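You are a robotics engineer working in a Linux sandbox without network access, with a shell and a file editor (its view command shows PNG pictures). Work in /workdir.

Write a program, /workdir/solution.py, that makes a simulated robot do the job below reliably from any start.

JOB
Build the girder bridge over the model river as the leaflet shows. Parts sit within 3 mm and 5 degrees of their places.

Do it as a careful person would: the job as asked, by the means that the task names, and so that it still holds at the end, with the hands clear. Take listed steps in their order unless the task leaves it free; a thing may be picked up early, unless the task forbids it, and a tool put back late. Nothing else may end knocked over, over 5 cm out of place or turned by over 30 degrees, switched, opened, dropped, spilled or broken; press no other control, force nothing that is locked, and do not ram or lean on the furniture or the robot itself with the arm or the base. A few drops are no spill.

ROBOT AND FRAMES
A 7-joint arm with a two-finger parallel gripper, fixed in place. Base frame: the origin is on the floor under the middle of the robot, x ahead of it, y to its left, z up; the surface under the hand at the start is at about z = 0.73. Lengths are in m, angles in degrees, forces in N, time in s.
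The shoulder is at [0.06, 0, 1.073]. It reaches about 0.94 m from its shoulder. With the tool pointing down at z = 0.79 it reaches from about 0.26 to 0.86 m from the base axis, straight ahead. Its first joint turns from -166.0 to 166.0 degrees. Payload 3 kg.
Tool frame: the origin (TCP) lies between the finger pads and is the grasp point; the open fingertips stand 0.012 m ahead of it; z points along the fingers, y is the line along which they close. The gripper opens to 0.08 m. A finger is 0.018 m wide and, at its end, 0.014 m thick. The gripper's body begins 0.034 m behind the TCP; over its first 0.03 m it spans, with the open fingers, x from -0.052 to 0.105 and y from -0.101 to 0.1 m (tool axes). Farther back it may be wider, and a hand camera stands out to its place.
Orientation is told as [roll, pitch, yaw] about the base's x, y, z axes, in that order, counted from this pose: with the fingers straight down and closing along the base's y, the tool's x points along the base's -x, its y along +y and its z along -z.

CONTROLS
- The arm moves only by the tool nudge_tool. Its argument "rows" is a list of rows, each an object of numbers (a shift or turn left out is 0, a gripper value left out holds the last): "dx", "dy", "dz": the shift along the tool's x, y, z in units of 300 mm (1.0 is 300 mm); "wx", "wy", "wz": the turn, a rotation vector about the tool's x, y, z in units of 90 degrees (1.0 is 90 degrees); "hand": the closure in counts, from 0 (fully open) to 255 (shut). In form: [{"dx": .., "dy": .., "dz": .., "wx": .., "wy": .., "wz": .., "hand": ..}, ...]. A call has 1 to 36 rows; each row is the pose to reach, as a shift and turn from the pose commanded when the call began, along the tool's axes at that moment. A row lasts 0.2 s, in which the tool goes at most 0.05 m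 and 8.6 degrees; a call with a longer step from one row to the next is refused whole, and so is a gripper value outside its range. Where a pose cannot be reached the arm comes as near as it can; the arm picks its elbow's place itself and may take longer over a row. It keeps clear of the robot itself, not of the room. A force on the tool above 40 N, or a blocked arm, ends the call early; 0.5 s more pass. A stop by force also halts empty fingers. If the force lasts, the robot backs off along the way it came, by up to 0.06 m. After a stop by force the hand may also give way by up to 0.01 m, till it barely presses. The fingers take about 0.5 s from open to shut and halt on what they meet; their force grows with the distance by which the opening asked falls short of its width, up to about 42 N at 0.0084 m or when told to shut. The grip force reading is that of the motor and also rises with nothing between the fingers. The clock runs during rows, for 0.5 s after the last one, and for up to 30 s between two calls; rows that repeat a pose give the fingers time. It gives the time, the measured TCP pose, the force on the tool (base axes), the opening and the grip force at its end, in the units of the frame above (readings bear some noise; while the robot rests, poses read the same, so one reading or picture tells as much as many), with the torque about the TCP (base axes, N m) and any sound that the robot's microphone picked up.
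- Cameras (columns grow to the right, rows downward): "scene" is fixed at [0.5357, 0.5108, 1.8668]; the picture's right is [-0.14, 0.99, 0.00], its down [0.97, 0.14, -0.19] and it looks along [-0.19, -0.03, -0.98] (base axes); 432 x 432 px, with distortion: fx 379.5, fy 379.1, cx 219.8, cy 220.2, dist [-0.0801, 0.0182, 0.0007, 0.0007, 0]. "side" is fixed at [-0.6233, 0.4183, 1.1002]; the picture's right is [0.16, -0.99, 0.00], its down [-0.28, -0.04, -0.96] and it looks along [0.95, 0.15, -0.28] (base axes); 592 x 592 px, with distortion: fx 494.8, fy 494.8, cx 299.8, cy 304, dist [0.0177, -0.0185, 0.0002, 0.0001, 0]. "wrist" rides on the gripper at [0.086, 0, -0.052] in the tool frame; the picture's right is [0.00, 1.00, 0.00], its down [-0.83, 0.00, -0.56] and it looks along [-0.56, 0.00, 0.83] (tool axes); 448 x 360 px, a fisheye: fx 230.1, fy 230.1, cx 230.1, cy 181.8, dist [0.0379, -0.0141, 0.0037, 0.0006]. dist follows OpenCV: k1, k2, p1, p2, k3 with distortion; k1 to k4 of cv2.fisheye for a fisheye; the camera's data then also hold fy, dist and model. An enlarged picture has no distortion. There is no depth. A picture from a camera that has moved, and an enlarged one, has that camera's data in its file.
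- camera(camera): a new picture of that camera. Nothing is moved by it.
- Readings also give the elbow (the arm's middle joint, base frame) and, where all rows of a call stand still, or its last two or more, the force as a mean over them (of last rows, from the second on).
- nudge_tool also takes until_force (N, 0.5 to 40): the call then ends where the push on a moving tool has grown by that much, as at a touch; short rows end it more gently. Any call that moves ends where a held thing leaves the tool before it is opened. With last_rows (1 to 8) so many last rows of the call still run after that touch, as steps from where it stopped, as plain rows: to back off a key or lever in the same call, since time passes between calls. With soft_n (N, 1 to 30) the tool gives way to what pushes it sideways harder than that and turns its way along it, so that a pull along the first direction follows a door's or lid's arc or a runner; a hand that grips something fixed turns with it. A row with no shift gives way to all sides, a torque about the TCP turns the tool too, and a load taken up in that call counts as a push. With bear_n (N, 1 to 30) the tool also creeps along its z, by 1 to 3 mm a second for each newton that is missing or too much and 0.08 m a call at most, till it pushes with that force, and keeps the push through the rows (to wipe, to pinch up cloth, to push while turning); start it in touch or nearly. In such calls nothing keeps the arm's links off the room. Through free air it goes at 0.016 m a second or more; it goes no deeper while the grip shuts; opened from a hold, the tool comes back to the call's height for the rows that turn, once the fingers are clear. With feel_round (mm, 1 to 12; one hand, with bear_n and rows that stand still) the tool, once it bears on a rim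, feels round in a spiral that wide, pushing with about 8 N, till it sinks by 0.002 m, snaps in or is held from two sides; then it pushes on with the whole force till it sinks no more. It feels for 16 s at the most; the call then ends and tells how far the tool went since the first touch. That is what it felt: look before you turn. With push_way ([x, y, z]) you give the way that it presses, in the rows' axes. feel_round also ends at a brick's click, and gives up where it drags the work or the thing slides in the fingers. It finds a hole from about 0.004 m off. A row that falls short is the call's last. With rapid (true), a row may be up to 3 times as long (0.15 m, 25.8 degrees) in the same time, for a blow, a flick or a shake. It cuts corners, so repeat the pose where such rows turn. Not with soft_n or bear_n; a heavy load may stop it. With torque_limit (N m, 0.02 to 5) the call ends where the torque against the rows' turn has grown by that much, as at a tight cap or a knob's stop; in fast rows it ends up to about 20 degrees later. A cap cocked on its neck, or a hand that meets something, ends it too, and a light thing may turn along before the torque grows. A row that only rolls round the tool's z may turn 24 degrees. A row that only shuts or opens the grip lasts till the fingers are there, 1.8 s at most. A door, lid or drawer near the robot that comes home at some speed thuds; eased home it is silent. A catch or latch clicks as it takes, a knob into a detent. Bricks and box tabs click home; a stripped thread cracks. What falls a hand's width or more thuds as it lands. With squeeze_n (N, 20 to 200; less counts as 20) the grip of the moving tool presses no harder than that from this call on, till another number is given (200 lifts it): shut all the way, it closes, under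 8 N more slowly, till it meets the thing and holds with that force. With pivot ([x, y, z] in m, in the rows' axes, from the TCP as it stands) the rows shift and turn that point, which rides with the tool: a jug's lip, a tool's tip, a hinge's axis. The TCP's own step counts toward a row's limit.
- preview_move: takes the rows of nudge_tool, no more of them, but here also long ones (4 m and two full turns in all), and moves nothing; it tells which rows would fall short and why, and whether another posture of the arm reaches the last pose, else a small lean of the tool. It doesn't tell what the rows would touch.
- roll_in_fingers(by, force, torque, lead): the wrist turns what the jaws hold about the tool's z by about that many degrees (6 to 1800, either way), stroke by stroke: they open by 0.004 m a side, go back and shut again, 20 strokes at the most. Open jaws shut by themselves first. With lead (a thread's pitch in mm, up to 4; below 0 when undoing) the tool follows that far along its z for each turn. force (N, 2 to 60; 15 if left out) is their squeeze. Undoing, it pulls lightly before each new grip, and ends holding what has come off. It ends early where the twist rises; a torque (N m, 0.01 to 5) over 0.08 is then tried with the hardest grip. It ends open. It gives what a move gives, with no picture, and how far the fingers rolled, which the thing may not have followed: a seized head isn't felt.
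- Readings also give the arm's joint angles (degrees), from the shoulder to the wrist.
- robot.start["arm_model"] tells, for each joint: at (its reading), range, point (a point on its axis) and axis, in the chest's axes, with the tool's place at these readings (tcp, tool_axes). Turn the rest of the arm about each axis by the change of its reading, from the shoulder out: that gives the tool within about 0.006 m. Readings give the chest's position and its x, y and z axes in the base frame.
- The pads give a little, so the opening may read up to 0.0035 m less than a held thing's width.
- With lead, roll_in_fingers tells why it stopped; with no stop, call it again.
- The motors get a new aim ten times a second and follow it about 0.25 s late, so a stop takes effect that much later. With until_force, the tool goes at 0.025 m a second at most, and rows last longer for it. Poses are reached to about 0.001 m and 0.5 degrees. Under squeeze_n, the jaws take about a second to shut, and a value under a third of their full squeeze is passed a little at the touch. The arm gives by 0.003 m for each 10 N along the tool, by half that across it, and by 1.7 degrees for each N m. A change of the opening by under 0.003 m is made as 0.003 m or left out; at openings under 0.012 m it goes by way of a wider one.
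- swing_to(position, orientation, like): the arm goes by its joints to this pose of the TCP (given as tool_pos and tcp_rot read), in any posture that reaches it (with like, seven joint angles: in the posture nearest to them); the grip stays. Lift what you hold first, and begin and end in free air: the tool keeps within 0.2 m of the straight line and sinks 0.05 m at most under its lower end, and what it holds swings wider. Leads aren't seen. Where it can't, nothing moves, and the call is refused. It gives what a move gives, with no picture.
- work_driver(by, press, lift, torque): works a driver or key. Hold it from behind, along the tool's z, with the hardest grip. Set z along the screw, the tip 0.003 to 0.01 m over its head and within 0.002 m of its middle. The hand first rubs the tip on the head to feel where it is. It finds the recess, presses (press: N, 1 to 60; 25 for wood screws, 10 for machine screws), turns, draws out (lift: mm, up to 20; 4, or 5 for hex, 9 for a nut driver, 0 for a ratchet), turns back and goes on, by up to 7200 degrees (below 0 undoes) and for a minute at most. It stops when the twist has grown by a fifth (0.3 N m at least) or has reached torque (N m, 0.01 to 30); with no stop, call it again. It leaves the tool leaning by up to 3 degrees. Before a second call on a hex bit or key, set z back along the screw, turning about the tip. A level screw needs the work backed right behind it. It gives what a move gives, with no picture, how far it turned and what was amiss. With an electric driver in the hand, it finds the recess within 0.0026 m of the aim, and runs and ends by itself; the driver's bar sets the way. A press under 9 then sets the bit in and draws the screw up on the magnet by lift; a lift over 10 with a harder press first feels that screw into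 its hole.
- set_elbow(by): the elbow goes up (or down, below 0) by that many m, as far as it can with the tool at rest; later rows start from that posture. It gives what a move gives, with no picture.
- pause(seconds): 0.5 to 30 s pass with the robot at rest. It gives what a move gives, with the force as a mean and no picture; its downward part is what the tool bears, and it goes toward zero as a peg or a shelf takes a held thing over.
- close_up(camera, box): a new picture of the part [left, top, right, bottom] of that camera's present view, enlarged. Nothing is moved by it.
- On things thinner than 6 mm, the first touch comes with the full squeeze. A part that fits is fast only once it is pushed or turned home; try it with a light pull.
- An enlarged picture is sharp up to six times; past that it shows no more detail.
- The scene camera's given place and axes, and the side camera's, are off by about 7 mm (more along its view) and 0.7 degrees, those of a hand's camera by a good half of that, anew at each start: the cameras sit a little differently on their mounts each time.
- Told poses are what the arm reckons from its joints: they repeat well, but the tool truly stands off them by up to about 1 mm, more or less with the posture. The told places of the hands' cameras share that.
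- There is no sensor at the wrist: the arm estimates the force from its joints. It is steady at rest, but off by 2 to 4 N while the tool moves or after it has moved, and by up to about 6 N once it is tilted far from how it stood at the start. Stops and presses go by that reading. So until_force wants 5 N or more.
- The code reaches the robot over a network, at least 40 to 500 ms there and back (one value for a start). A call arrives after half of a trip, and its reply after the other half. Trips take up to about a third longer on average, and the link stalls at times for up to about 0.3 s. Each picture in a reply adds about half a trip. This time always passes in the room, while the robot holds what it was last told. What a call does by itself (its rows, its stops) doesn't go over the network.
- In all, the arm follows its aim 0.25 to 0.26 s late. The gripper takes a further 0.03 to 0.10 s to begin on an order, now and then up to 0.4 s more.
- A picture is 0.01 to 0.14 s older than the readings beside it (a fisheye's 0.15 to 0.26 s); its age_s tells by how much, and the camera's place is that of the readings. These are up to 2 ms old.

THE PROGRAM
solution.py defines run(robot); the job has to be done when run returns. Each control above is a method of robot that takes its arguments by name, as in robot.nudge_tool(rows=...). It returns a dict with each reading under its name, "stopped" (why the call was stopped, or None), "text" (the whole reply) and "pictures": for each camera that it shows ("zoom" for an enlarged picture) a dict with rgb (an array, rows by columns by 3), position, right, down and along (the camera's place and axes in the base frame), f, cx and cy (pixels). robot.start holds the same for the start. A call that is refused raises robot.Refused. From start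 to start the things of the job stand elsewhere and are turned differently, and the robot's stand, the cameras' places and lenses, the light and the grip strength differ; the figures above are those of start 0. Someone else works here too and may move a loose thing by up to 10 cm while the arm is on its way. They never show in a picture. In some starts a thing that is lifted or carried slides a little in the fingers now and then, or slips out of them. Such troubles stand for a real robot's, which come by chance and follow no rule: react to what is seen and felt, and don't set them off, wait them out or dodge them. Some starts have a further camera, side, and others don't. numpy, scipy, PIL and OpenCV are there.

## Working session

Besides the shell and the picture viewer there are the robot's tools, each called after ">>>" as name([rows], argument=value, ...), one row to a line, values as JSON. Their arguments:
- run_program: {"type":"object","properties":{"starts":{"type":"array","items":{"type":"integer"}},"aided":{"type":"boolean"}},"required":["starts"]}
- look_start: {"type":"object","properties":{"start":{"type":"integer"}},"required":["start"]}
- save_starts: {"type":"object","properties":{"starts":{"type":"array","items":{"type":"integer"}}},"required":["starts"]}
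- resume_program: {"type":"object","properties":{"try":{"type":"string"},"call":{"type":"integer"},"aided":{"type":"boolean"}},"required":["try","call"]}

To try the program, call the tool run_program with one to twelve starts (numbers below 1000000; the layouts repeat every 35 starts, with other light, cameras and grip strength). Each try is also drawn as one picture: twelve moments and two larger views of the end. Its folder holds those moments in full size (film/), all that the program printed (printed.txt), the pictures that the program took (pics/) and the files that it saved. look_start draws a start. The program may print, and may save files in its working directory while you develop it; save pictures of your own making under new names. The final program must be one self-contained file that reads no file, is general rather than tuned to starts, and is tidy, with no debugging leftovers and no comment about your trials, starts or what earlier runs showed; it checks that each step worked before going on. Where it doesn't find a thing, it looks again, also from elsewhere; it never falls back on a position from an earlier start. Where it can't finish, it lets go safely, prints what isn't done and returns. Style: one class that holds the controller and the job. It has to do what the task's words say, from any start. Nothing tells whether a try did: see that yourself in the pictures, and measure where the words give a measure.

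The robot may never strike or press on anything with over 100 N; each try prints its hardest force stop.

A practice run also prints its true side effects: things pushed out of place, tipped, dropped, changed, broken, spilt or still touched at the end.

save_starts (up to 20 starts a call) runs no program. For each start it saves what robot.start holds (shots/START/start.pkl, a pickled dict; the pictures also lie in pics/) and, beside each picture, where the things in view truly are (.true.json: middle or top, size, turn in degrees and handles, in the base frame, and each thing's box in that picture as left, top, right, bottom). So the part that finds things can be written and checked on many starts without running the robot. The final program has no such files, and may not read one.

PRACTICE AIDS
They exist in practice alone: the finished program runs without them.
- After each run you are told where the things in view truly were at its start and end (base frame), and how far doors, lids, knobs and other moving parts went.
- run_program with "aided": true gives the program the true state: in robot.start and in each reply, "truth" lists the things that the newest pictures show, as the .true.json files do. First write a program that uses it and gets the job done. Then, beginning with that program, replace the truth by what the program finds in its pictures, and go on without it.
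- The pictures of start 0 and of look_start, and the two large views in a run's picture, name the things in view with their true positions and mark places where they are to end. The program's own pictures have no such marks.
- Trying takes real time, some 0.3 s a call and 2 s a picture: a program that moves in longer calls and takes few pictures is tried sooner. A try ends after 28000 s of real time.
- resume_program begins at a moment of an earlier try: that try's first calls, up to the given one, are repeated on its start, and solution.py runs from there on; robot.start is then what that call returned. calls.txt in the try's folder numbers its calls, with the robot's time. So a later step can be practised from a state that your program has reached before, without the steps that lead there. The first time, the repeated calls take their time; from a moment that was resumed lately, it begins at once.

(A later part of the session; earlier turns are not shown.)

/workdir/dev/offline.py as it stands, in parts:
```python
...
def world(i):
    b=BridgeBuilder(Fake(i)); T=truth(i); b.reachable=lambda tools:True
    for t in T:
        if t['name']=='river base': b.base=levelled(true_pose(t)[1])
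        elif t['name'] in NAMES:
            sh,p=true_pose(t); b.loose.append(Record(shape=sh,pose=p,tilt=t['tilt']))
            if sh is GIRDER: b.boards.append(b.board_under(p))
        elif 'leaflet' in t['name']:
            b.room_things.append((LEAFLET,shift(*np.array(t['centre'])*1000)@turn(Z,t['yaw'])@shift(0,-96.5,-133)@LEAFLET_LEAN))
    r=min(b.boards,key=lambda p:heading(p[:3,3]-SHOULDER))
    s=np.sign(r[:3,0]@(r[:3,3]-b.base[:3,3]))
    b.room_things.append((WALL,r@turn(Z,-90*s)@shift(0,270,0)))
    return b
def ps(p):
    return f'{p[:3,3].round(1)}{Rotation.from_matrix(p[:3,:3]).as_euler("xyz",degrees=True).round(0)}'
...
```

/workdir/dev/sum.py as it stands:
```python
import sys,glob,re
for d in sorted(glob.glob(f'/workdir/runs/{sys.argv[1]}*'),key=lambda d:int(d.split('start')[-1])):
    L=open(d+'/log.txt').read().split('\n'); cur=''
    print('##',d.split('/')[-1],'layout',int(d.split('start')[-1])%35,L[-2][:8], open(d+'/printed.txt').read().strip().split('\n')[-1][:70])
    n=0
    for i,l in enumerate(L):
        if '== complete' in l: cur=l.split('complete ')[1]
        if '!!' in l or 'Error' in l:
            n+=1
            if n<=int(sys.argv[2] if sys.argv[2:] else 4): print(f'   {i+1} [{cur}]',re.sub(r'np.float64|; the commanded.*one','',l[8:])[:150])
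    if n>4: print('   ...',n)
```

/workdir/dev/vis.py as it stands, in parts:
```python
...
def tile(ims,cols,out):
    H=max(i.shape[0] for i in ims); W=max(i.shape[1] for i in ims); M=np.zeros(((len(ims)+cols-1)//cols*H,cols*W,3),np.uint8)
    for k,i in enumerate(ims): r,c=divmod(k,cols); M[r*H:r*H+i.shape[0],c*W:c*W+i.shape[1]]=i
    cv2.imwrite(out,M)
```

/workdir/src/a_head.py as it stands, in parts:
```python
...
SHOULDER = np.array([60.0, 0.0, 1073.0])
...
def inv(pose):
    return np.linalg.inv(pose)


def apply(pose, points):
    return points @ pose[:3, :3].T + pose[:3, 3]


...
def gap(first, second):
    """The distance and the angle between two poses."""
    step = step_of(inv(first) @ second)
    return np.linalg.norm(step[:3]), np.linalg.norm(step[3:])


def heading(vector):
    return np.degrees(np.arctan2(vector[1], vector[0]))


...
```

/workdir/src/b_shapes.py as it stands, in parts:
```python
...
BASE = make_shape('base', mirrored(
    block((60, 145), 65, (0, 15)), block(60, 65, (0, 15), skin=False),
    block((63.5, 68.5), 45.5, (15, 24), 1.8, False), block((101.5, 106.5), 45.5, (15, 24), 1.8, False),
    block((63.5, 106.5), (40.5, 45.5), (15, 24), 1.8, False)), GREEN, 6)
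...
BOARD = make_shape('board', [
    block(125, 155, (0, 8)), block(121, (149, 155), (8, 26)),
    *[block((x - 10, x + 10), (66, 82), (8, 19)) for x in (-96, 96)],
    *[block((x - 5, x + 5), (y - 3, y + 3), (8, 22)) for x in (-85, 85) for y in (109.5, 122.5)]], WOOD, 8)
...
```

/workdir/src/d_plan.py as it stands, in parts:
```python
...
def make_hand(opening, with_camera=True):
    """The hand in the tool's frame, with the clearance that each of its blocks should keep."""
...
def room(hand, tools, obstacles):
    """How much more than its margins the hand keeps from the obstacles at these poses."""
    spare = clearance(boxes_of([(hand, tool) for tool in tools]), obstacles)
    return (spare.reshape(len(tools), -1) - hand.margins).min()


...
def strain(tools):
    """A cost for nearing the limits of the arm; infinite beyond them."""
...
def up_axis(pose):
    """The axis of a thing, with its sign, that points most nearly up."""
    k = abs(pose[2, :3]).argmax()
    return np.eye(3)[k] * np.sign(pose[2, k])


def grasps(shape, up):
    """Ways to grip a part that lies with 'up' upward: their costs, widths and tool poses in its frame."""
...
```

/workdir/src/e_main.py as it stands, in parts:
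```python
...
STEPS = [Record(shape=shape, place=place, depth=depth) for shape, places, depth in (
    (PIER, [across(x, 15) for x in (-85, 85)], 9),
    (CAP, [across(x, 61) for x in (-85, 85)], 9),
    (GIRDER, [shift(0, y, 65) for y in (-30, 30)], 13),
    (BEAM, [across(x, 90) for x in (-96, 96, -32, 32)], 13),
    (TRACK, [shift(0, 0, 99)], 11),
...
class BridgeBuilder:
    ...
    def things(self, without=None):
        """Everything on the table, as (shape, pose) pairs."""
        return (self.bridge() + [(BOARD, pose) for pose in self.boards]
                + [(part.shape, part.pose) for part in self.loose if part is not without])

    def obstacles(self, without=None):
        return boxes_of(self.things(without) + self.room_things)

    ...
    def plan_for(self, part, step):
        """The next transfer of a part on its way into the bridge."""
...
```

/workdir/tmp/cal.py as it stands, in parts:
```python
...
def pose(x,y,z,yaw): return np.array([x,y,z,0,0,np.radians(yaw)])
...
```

View /workdir/runs/013_start13/film.png

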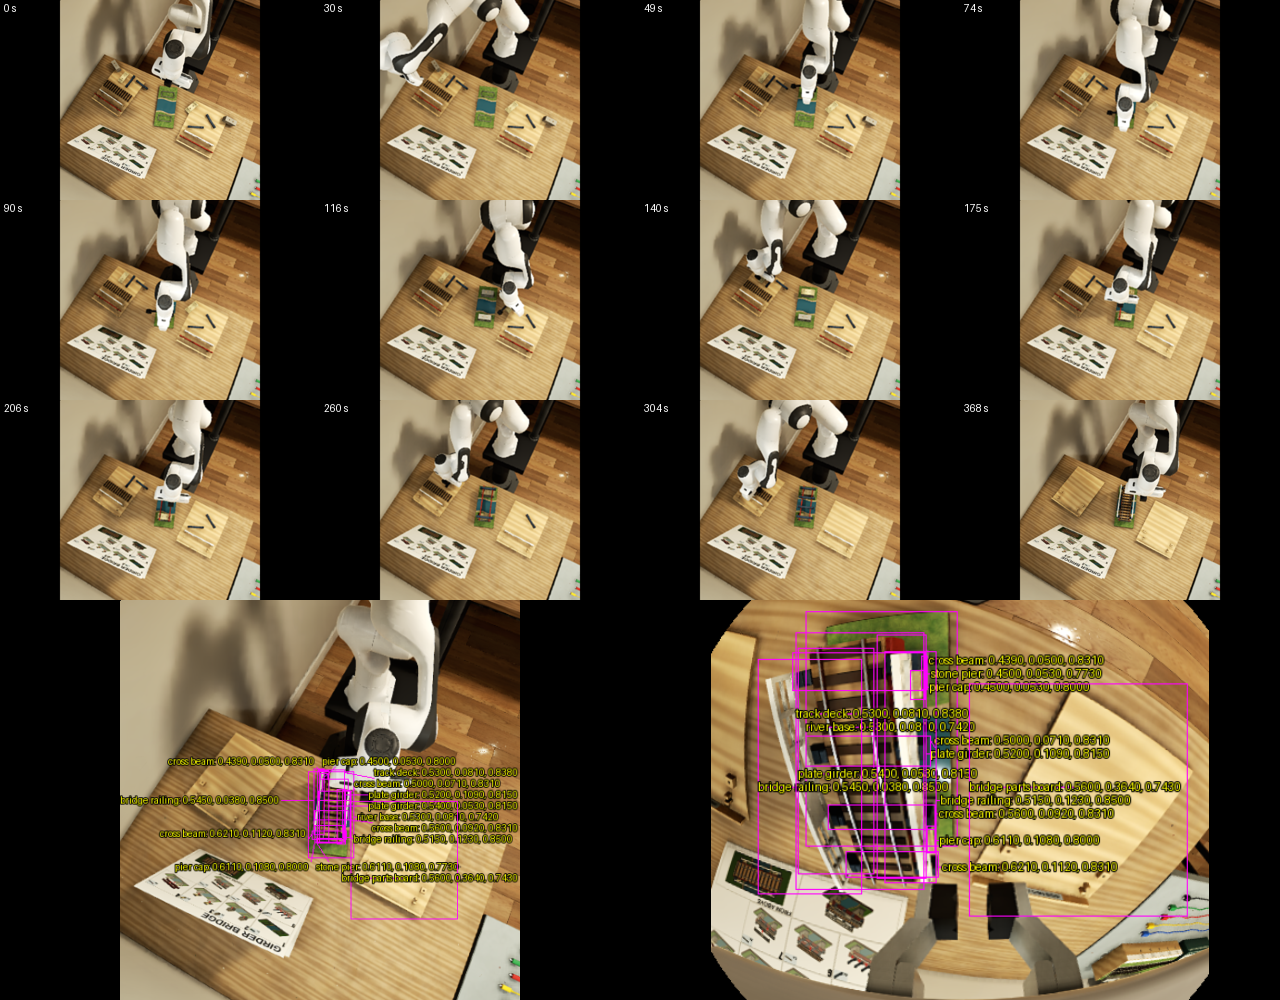

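```bash
cd /workdir && python dev/sum.py 013 3; cat dev/vis.py; head -90 runs/013_start13/log.txt | cut -c1-200
```

```text
## 013_start0 layout 0 [ 1939]  Stopped: the cross beam could not be built in. Not built in: cross bea
   237 [cross beam 6] !! go stopped in row 4: the held thing left the tool []
   316 [cross beam 9] !! plan_for there is no way to grip the cross beam []
   320 [cross beam 9] !! plan_for there is no way to grip the cross beam []
   ... 10
## 013_start2 layout 2 [  442]  Stopped: the pier could not be built in. Not built in: pier, cap, cap,
   69 [pier 1] !! plan_for there is no way to grip the pier []
   73 [pier 1] !! plan_for there is no way to grip the pier []
   77 [pier 1] !! plan_for there is no way to grip the pier []
   ... 9
## 013_start4 layout 4 [  368]  Stopped: the pier could not be built in. Not built in: pier, cap, cap,
   66 [pier 1] !! pick the pier is not where it was [(0.17), (0.18), (0.21), (0.19), (0.12)]
   70 [pier 1] !! plan_for there is no way to grip the pier []
   74 [pier 1] !! plan_for there is no way to grip the pier []
   ... 9
## 013_start5 layout 5 [ 1947]  Stopped: the railing could not be built in. Not built in: railing, rai
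   379 [railing 11] !! build_in the railing does not go home [(0.8), (0.76), (0.8), (0.8), (0.77), (0.8), (0.79), (0.79)]
   398 [railing 11] !! check_base the base is not where it was [(0.23)]
   410 [railing 11] !! pick the railing is not where it was [(0.08), (0.1), (0.09), (0.19), (0.1)]
   ... 9
## 013_start7 layout 7 [  373]  Stopped: the pier could not be built in. Not built in: pier, cap, cap,
   67 [pier 1] !! plan_for there is no way to grip the pier []
   71 [pier 1] !! plan_for there is no way to grip the pier []
   75 [pier 1] !! plan_for there is no way to grip the pier []
   ... 9
## 013_start9 layout 9 [  486]  Stopped: the cap could not be built in. Not built in: cap, girder, gir
   42 [pier 0] !! pick the pier is not where it was [(0.27), (0.27), (0.25), (0.33), (0.32)]
   119 [cap 3] !! plan_for there is no way to grip the cap []
   123 [cap 3] !! plan_for there is no way to grip the cap []
   ... 10
## 013_start10 layout 10 [  606]  Stopped: the cap could not be built in. Not built in: cap, girder, gir
   117 [cap 3] !! plan_for there is no way to grip the cap []
   121 [cap 3] !! plan_for there is no way to grip the cap []
   125 [cap 3] !! plan_for there is no way to grip the cap []
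   ... 9
## 013_start11 layout 11 [  371]  Stopped: the pier could not be built in. Not built in: pier, cap, cap,
   65 [pier 1] !! pick the pier is not where it was [(0.24), (0.24), (0.17), (0.16), (0.16)]
   77 [pier 1] !! pick the pier is not where it was [(0.17), (0.22), (0.2), (0.18), (0.22)]
   83 [pier 1] !! go the arm fell short of its aim []
   ... 9
## 013_start12 layout 12 [  603]  Stopped: the cap could not be built in. Not built in: cap, girder, gir
   134 [cap 3] !! pick the cap is not where it was [(0.3), (0.31), (0.3), (0.3), (0.3)]
   145 [cap 3] !! plan_for there is no way to grip the cap []
   149 [cap 3] !! plan_for there is no way to grip the cap []
   ... 9
## 013_start13 layout 13 [ 1482]  The bridge is built.
import sys,pickle,cv2,numpy as np,time,glob
def load(*parts):
    g={}
    exec(compile(''.join(open(f).read() for f in sorted(glob.glob('/workdir/src/*.py')) if not parts or f.split('/')[-1][0] in parts),'bridge','exec'),g)
    mv=g['make_view']
    def make_view(pic,*a): v=mv(pic,*a); v.rgb=pic['rgb']; return v
    g['make_view']=make_view; np.set_printoptions(suppress=True,linewidth=200,precision=2); return g
def draw(G,view,things,scale=2,others=(),gam=1.0):
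    im=cv2.resize((255*(view.rgb/255.)**gam).astype(np.uint8)[:,:,::-1],None,fx=scale,fy=scale,interpolation=cv2.INTER_CUBIC)
    for t in things:
        shape,pose=t[:2]; col=t[3] if len(t)>3 else (0,255,0)
        idx=G['visible_edges'](view,shape,pose,others)
        uv=(G['project'](view,G['apply'](pose,shape.points[idx]))[0]+.5)*scale-.5
        for u in uv: cv2.circle(im,(int(round(u[0]*8)),int(round(u[1]*8))),6,col,-1,cv2.LINE_AA,3)
        if len(t)>2 and len(uv): cv2.putText(im,t[2],tuple(int(v) for v in uv.mean(0)),0,.45,(255,0,255),1,cv2.LINE_AA)
    return im
def tile(ims,cols,out):
    H=max(i.shape[0] for i in ims); W=max(i.shape[1] for i in ims); M=np.zeros(((len(ims)+cols-1)//cols*H,cols*W,3),np.uint8)
    for k,i in enumerate(ims): r,c=divmod(k,cols); M[r*H:r*H+i.shape[0],c*W:c*W+i.shape[1]]=i
    cv2.imwrite(out,M)
[    1]   #1 pic 0 creep 
[   11]   #2 nudge 5 [] t=3.4 [502.4 92 1073.1] [-0.1, 7.9, 11.5] e [-0.1 -0.2 0 0.1 -0.1 0.3] F [-1 -2 1] w 80.1 q3 0 
[   13]   #3 pic 1 creep [0.2 0 0.1 0 0 0]
[   21]   #4 nudge 10 [] t=6.7 [540.2 71.5 922.7] [0.0, 6.1, -40.1] e [0.2 -0.2 0.1 0 0 0.1] F [0 -2 1] w 80.1 q3 -1 
[   23]   #5 pic 2 creep [-0.5 -0.3 0.2 0 -0.1 -0.1]
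[   32]   #6 nudge 16 [] t=10.7 [582.6 154.1 899.7] [0.2, 30.9, 54.6] e [-0.3 0.1 -0.1 -0.2 -0.1 0.1] F [-1 -1 0] w 80.1 q3 8 
[   33]   #7 pic 3 creep [0.3 0.8 -0.1 -0.1 0 0]
[   42]   #8 nudge 15 [] t=14.5 [529.6 80.1 923.8] [0.1, 1.3, 144.9] e [-0.9 -0.1 -0.1 0 0.1 0] F [-1 -1 2] w 80.1 q3 12 
[   45]   #9 pic 4 creep [-0.8 0.2 -0.3 0 0 0.1]
[   45]   mount [-1.6 -1.8 1.3 -0.2 0.2 -0.4] [529 80.5 730][0 0.1 19.3] m=0.66
[   57]   #10 nudge 18 [] t=19.8 [587.4 398.7 1050.8] [0.0, 21.1, 37.2] e [0 0.6 0.1 0.1 0.1 0] F [-1 -1 1] w 80.1 q3 16 
[   59]   #11 pic 5 creep [1 -0.2 0.1 0.1 0.1 -0.1]
[   61]   #12 pic 6 creep [0.1 -0.1 0 0 0 0]
[   89]   #13 nudge 19 [] t=29.5 [601 -301.3 1049] [0.3, 21.0, -28.7] e [0.2 -0.7 0.3 0 0 -0.3] F [-2 0 0] w 80.1 q3 -13 
[   92]   #14 pic 7 creep [-0.6 -0.6 0.2 0 0 0.1]
[   93]   #15 pic 8 creep [0 0.1 0 0 0 0]
[   98]   loose girder [675.4 360.8 737.3][-1.4 -0.1 88.5] 0.65
[   98]   loose cross beam [574.3 317.4 737.9][-0.7 0.6 112.9] 0.74
[   98]   loose cross beam [492.9 391.4 737.5][0.2 -0.2 54.5] 0.67
[   98]   loose cap [461.1 240.6 739][-10.7 -4.7 155.9] 0.61
[   98]   loose railing [632.9 361.7 738.3][0 0 -91.5] 0
[   98]   loose pier [439.9 497.7 736.8][0.8 9.3 90.7] 0.63
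[   98]   loose track [579.4 -279.8 737.5][-0.5 0 83.5] 0.69
[   98]   loose girder [686.7 -291.4 737.5][-1.4 0.5 83.3] 0.66
[   98]   loose cross beam [477 -232.6 738.1][-3 -1.1 173.7] 0.73
[   98]   loose cross beam [461.2 -144.6 736.6][1.3 -0.4 77.9] 0.71
[   98]   loose cap [469.1 -296.2 737.2][1.4 -0.9 173.5] 0.62
[   98]   loose railing [644.4 -287 738.5][0 -0.1 -96.5] 0
[   98]   loose pier [416.2 -383.8 738.4][5.8 0.2 60.9] 0.6
[   98]   fixed leaflet [825.7 -57.2 738][59.9 -0.1 -85.5]
[   98]   fixed board [558 364 729.4][0 0 -91.5]
[   98]   fixed board [570 -278.3 729.5][0 0 -96.5]
[   98] == complete pier 0
[  108]   plan 0.19 grasp [0 0 38][180 0 180] open 46.0 direct
[  119]   #17 nudge 15 [] t=37.8 [423.2 -386.8 823.6] [5.8, 0.3, 60.8] e [0 0.4 -0.1 0 -0.1 -0.1] F [0 -2 1] w 45.8 q3 -5 
[  122]   #18 pic 9 creep [-0.1 0.9 0.2 0 0 0]
[  122]   locate pier True [0.9 -1.3 -0.6 -5.7 -0.6 0.6] [417.8 -383.6 737.7][0.1 -0.5 61.5] m=0.68 n=163
[  123]   plan 0.01 grasp [0 0 38][180 0 180] open 46.0 direct
[  127]   #20 nudge 4 [] t=39.5 [418.2 -385.2 817.6] [0.2, -0.1, 61.5] e [0.2 0.1 -0.4 -0.3 -0.2 -0.1] F [0 -2 0] w 45.8 q3 -3 
[  129]   #21 pic 10 creep [0.2 -0.1 -0.3 0 0.1 -0.1]
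[  129]   locate pier True [0.5 -0.1 -0.4 -0.1 -0.3 0.1] [417.9 -383.8 738][-0.1 -0.4 61.6] m=0.71 n=163
[  133]   #22 nudge 2 [] t=40.6 [418.1 -384.9 816.5] [-0.2, 0.2, 61.5] e [0.5 0.1 0.1 -0.1 0.1 0] F [1 -2 0] w 45.8 q3 -3 
[  141]   #23 nudge 5 ['until'] t=42.8 [418.4 -384.2 776.5] [-0.2, 0.2, 61.5] e [0.1 0.2 0.1 0 0.4 0] F [0 -3 0] w 45.8 q3 -3 
[  151]   #24 nudge 2 ['squee'] t=44.0 [418.6 -384.1 776.5] [-0.1, -0.3, 61.6] e [-0.1 0 0.1 -0.1 -0.1 -0.1] F [0 -4 0] w 31.8 q3 -2 
[  159]   #25 nudge 5 [] t=45.6 [418.5 -384.5 827] [-0.1, -0.3, 61.6] e [0.4 -0.2 -0.4 -0.1 -0.1 -0.1] F [0 -1 -1] w 31.8 q3 -3 
[  177]   #26 nudge 13 [] t=48.8 [449.9 53.6 806.1] [0.3, 0.1, 109.4] e [-0.8 0 -0.3 -0.2 0.2 -0.2] F [-1 -2 1] w 31.8 q3 17 
[  180]   #27 pic 11 creep [-0.3 0.1 0.2 0 -0.1 0]
[  180]   hold [0.3 0 0.1 0.1 -0.4 -0.7] m=0.68 n=153
[  180]   base [-0.8 -0.1 0.3 0 -0.2 -0.1] z=730.2 m=0.63 n=212
[  185]   #28 nudge 1 ['until'] t=50.0 [449.3 52.7 796] [0.0, 0.0, 108.5] e [-0.6 0.3 0.2 -0.2 0 -0.2] F [0 -2 1] w 31.8 q3 15 
[  187]   #29 pic 12 creep [0 0.2 -0.6 -0.1 0.1 0]
[  187]   hold [0 0 0 -0.1 0 0] m=0.70 n=152
[  187]   base [0.6 0.9 0.1 0 0 0.1] z=730.4 m=0.61 n=193
[  191]   #30 nudge 2 [] t=51.2 [450.1 53.8 794.1] [-0.5, 0.0, 108.5] e [-0.4 0.2 0.2 0.1 -0.2 0] F [-1 -2 0] w 31.8 q3 14 
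[  196]   #31 nudge 2 ['until'] t=52.2 [450.2 53.2 784.2] [-0.1, 0.5, 108.5] e [0.2 0.3 -0.4 0 0.1 0.1] F [-1 -2 4] w 31.8 q3 11 
[  199]   #32 nudge 2 [] t=53.4 [450.2 53.2 784.2] [-0.1, 0.5, 108.5] e [0.2 0.3 -0.4 0 0.1 0.1] F [0 0 1] w 38.1 q3 11 
[  202]   #33 nudge 5 [] t=55.0 [449.8 53.3 834.2] [-0.1, 0.5, 108.5] e [0 0.5 -0.4 0 0.1 0.1] F [-1 -3 -2] w 38.1 q3 20 
[  206]   #34 nudge 4 [] t=56.3 [412.1 40.8 853.6] [-0.1, 0.6, 108.5] e [-0.3 0.2 0.2 0 0.2 0.1] F [0 -2 0] w 38.1 q3 22 
[  208]   #35 pic 13 creep [0 -0.2 0.5 0 -0.1 0]
[  208]   confirm pier None [-0.3 0 1.1 -0.1 0 -0.5] [448.4 52.5 746.3][-0.2 0 108.9] m=0.57 n=166
[  208] == complete pier 1
[  209]   plan 0.21 grasp [0 0 38][180 0 180] open 46.0 direct
[  216]   #37 nudge 14 [] t=60.2 [441.8 503.9 820.2] [0.8, 9.3, 90.7] e [0 0.5 -0.1 -0.1 0.1 0] F [1 -1 0] w 45.8 q3 25 
[  219]   #38 set_e 0 ['by'] t=61.3 [441.8 503.9 820.2] [0.8, 9.3, 90.7] e [0 0 0 0 0 0] F [0 -2 0] w 45.8 q3 18 
[  221]   #39 pic 14 creep [0.3 0.2 0.1 0 0 0]
[  221]   locate pier True [-0.1 -1.2 0.4 -0.4 0.8 0.1] [441.1 497.6 737.2][0.4 10.1 90.8] m=0.67 n=164
[  224]   #40 nudge 2 [] t=62.4 [443.5 504.3 819] [0.4, 10.2, 90.6] e [-0.1 0.1 -0.1 -0.1 0 0.2] F [1 -1 0] w 45.8 q3 17 
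[  229]   #41 nudge 5 ['until'] t=64.8 [443.4 504.6 774.4] [0.1, 10.1, 91.0] e [-0.6 0 0.3 0.2 -0.1 -0.1] F [1 -1 2] w 45.8 q3 16 
[  235]   #42 nudge 2 ['squee'] t=65.9 [443.4 504.6 774.6] [0.1, 10.1, 91.0] e [-0.6 0 0.1 0.2 -0.1 -0.1] F [1 -1 2] w 32.2 q3 16 
[  243]   #43 nudge 5 [] t=67.5 [443.6 504.2 824.8] [0.1, 10.1, 91.0] e [0 0.1 0 0.2 -0.1 -0.1] F [-1 -1 -1] w 32.2 q3 17 
[  255]   #44 nudge 13 [] t=70.7 [610.2 109.3 853.8] [0.0, -0.1, 109.3] e [0.2 -0.6 0.6 0 -0.1 0] F [1 0 -1] w 32.2 q3 18 
[  257]   #45 pic 15 creep [-0.2 -0.1 -0.2 0 0 0.1]
[  257]   hold [0.1 0 0 -0.1 0 0] m=0.71 n=155
[  257]   base [0 -1.5 -0.6 0 0.1 0.5] z=729.7 m=0.57 n=357
[  269]   #46 nudge 6 ['until'] t=73.9 [610.6 109.3 795.7] [-0.4, -0.2, 109.8] e [0 -0.4 0.5 0.1 -0.3 0.1] F [0 -2 -1] w 32.2 q3 15 
[  272]   #47 pic 16 creep [-0.4 0 0.1 0.1 0 0]
[  272]   hold [0.2 0 -0.1 -0.1 0 0.1] m=0.70 n=155
[  272]   base [0.4 -0.7 0.9 0 -0.1 -0.5] z=730.6 m=0.60 n=182
[  276]   #48 nudge 1 ['until'] t=74.9 [611.9 108.5 796.5] [-0.5, 0.3, 109.8] e [-0.3 -1 0.6 0.2 0 -0.3] F [0 -1 -2] w 32.2 q3 14 
[  277]   #49 pic 17 creep [0.4 -0.2 -0.1 -0.1 0 0]
[  278]   hold [0 0 0 0.1 0 0] m=0.69 n=155
[  278]   base [-0.7 0.3 -0.5 0 0.1 -0.1] z=730.1 m=0.59 n=179
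[  282]   #50 nudge 1 ['until'] t=75.9 [609.8 108 796.5] [0.1, -0.1, 109.2] e [-0.3 -0.2 0 -0.2 -0.1 -0.1] F [-1 -1 -1] w 32.2 q3 15 
[  284]   #51 pic 18 creep [-0.5 0.1 -0.2 0.1 -0.1 0]
[  284]   hold [0 0 0 -0.1 0 0] m=0.70 n=155
[  284]   base [-1 1.2 1 0.2 0.2 -0.4] z=731.1 m=0.56 n=183
[  288]   #52 nudge 2 [] t=77.2 [609.9 107.9 794.2] [-0.4, -0.2, 108.8] e [-0.3 -0.2 0.2 0.2 -0.2 0.1] F [-2 -1 -1] w 32.2 q3 14 
[  295]   #53 nudge 2 ['until'] t=78.5 [610.6 107.7 783.9] [0.0, -0.1, 109.2] e [0.2 -0.9 0.3 0.2 -0.2 -0.2] F [-1 -2 1] w 31.8 q3 14 stopped in row 2: the force on the tool changed by as much as was 
[  298]   #54 nudge 2 [] t=79.5 [610.5 107.7 783.9] [0.0, -0.1, 109.2] e [0 0.1 0 0 0 0] F [-2 -2 2] w 38.1 q3 14 
[  302]   #55 nudge 5 [] t=81.1 [610.2 107.7 833.9] [0.0, -0.1, 109.2] e [0 0.4 0 0 0 0] F [-1 -1 1] w 38.1 q3 17 
```

```bash
cd /workdir && cat > tmp/spread.py <<'E'
import sys; sys.path.insert(0,'dev')
from offline import *
im=np.full((700,1400,3),255,np.uint8)
col={'pier':(100,100,100),'cap':(0,160,200),'cross beam':(255,0,0),'track':(0,0,0),'girder':(0,0,255),'railing':(0,200,0),'base':(0,120,0)}
for i in range(35):
    b=world(i); B=sorted(b.boards,key=lambda p:-heading(p[:3,3]-SHOULDER))
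    for k,bd in enumerate(B):
        for sh,p in [(p.shape,p.pose) for p in b.loose]+[(BASE,b.base)]:
            if sh is not BASE and gap(p,bd)[0]>gap(p,B[1-k])[0]: continue
            c=apply(inv(bd)@p,sh.corners)[:,:2]*(1,-1)+(350+700*k,300)
            cv2.polylines(im,[cv2.convexHull(c.astype(np.int32))],True,col[sh.name],1,cv2.LINE_AA)
        cv2.rectangle(im,(225+700*k,145),(475+700*k,455),(255,0,255),2)
        s=apply(inv(bd),SHOULDER); print(i,k,s[:2].round(),end='; ') if i<6 else 0
cv2.imwrite('tmp/a.png',im)
E
python tmp/spread.py
```

```text
0 0 [ 484. -564.]; 0 1 [-160. -518.]; 1 0 [ 341. -568.]; 1 1 [-244. -591.]; 2 0 [ 316. -636.]; 2 1 [-334. -595.]; 3 0 [ 388. -572.]; 3 1 [-262. -566.]; 4 0 [ 450. -525.]; 4 1 [-237. -576.]; 5 0 [ 469. -513.]; 5 1 [-191. -563.]; 
```

View /workdir/tmp/a.png

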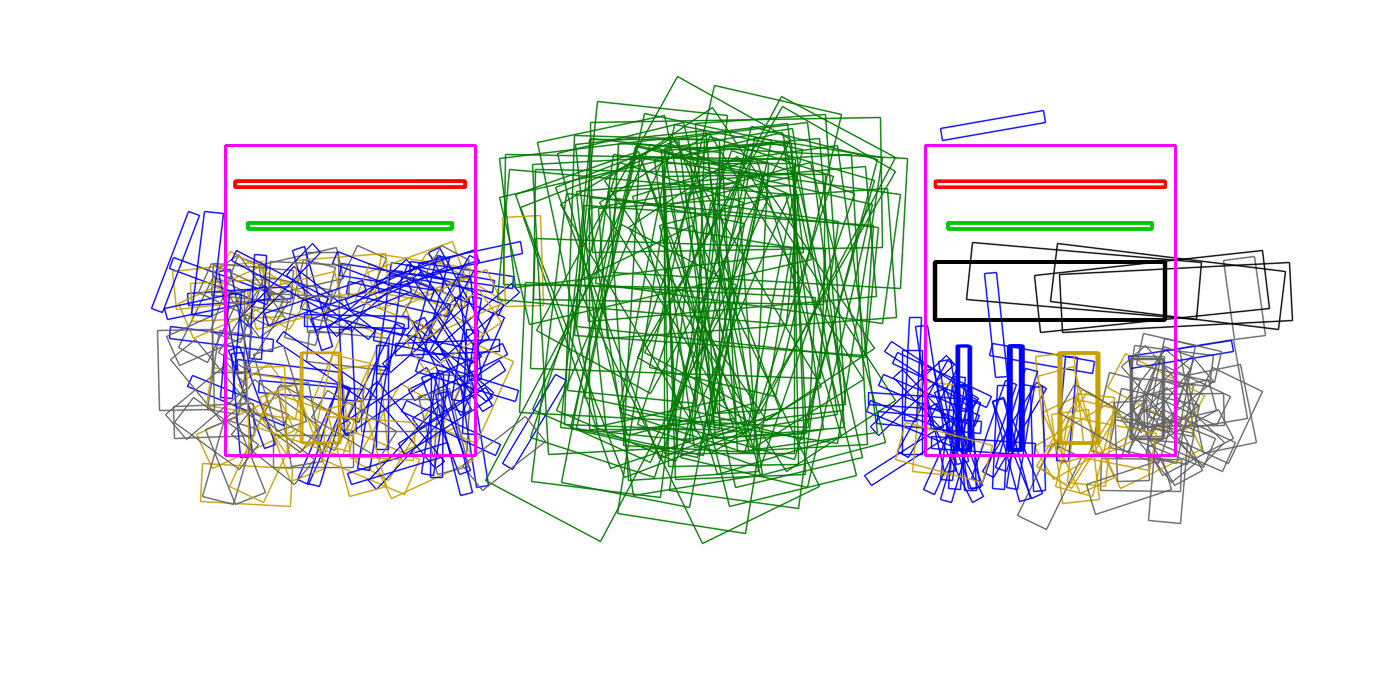

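```bash
cd /workdir && cat > tmp/why.py <<'E'
import sys; sys.path.insert(0,'dev')
from offline import *
ims=[]
for i in (3,8,14,31):
    b=world(i); im=np.full((620,700,3),255,np.uint8)
    def px(p): return np.c_[420-p[:,1]*.62, 600-p[:,0]*.62].astype(np.int32)+(0,0)
    for sh,p in b.things()+[t for t in b.room_things[1:]]:
        for lo,hi in (zip(sh.lows,sh.highs) if sh is BOARD else [(sh.low,sh.high)]):
            c=apply(p,np.array(list(product(*zip(lo,hi)))))
            cv2.polylines(im,[cv2.convexHull(px(c))],True,(0,0,0),1,cv2.LINE_AA)
    for step in STEPS:
        c=[p for p in b.loose if p.shape is step.shape]
        part=max(c,key=lambda part: part.pose[2, 2] - gap(part.pose, b.base @ step.place)[0] / 2000)
        try:
            plan=b.plan_for(part,step)
        except RuntimeError as e:
            costs,w,poses=grasps(part.shape,up_axis(part.pose)); picks=part.pose@poses; st=strain(picks)
            ob=b.obstacles(); rm=np.array([room(make_hand(w[k]+7),[picks[k]],ob) if np.isfinite(st[k]) else -99 for k in range(len(w))])
            ok=np.flatnonzero(rm>-3); 
            print(i,part.shape.name,ps(part.pose),'r',np.linalg.norm((part.pose[:3,3]-SHOULDER)[:2]).round(),'reachable',np.isfinite(st).sum(),'free',len(ok),'best room',rm.max().round(1))
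            for k in ok[np.argsort((costs+st-np.minimum(rm,0))[ok])][:3]: print('    ',ps(poses[k]),costs[k].round(1),st[k].round(1),rm[k].round(1))
            cv2.polylines(im,[cv2.convexHull(px(apply(part.pose,part.shape.corners)))],True,(0,0,255),2,cv2.LINE_AA)
        b.loose=[p for p in b.loose if p is not part]; b.built.append(step)
    cv2.circle(im,tuple(px(SHOULDER[None])[0].tolist()),5,(255,0,0),-1); cv2.putText(im,str(i),(10,20),0,.7,(0,0,255)); ims.append(im)
tile(ims,2,'tmp/a.png')
E
python tmp/why.py
```

```text
3 pier [785.   79.  729.5][   0.    0. -127.] r 729.0 reachable 1201 free 0 best room -20.5
3 cross beam [483.1 232.9 736. ][  90.    0. -135.] r 483.0 reachable 3912 free 296 best room 1.8
     [ 0. 15.  7.][90.  0.  0.] 4.3 0.0 0.3
     [14. 15.  7.][90.  0.  0.] 4.7 0.0 0.3
     [ 0.  16.4  7. ][ 90.   0. -10.] 5.0 0.0 0.3
8 cross beam [525. 419. 730.][  0.   0. 157.] r 626.0 reachable 5252 free 111 best room 0.6
     [-42.   0.  21.][180.   0. 180.] 3.6 0.0 -0.5
     [-42.   0.  21.][180.   0.   0.] 3.6 0.0 -0.5
     [-28.   0.  21.][180.   0. 180.] 3.2 0.0 -1.2
14 cross beam [485. 298. 738.][ 0.  0. 46.] r 519.0 reachable 5088 free 200 best room 2.5
     [-42.    0.   16.4][180.  30. 180.] 2.6 0.0 0.8
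     [-42.    0.   18.9][180.  30. 180.] 3.4 0.0 2.5
     [-42.    0.   16.4][180. -30.   0.] 2.2 1.5 0.8
31 cross beam [146.7 778.6 736. ][  90.   -0. -138.] r 783.0 reachable 2630 free 516 best room 2.0
     [ 0.  16.4  7. ][-90.   0. 170.] 4.8 0.0 0.3
     [ 0.  16.4  7. ][ 90.   0. -10.] 5.0 0.0 0.3
     [14.  16.4  7. ][-90.   0. 170.] 5.2 0.0 0.3
```

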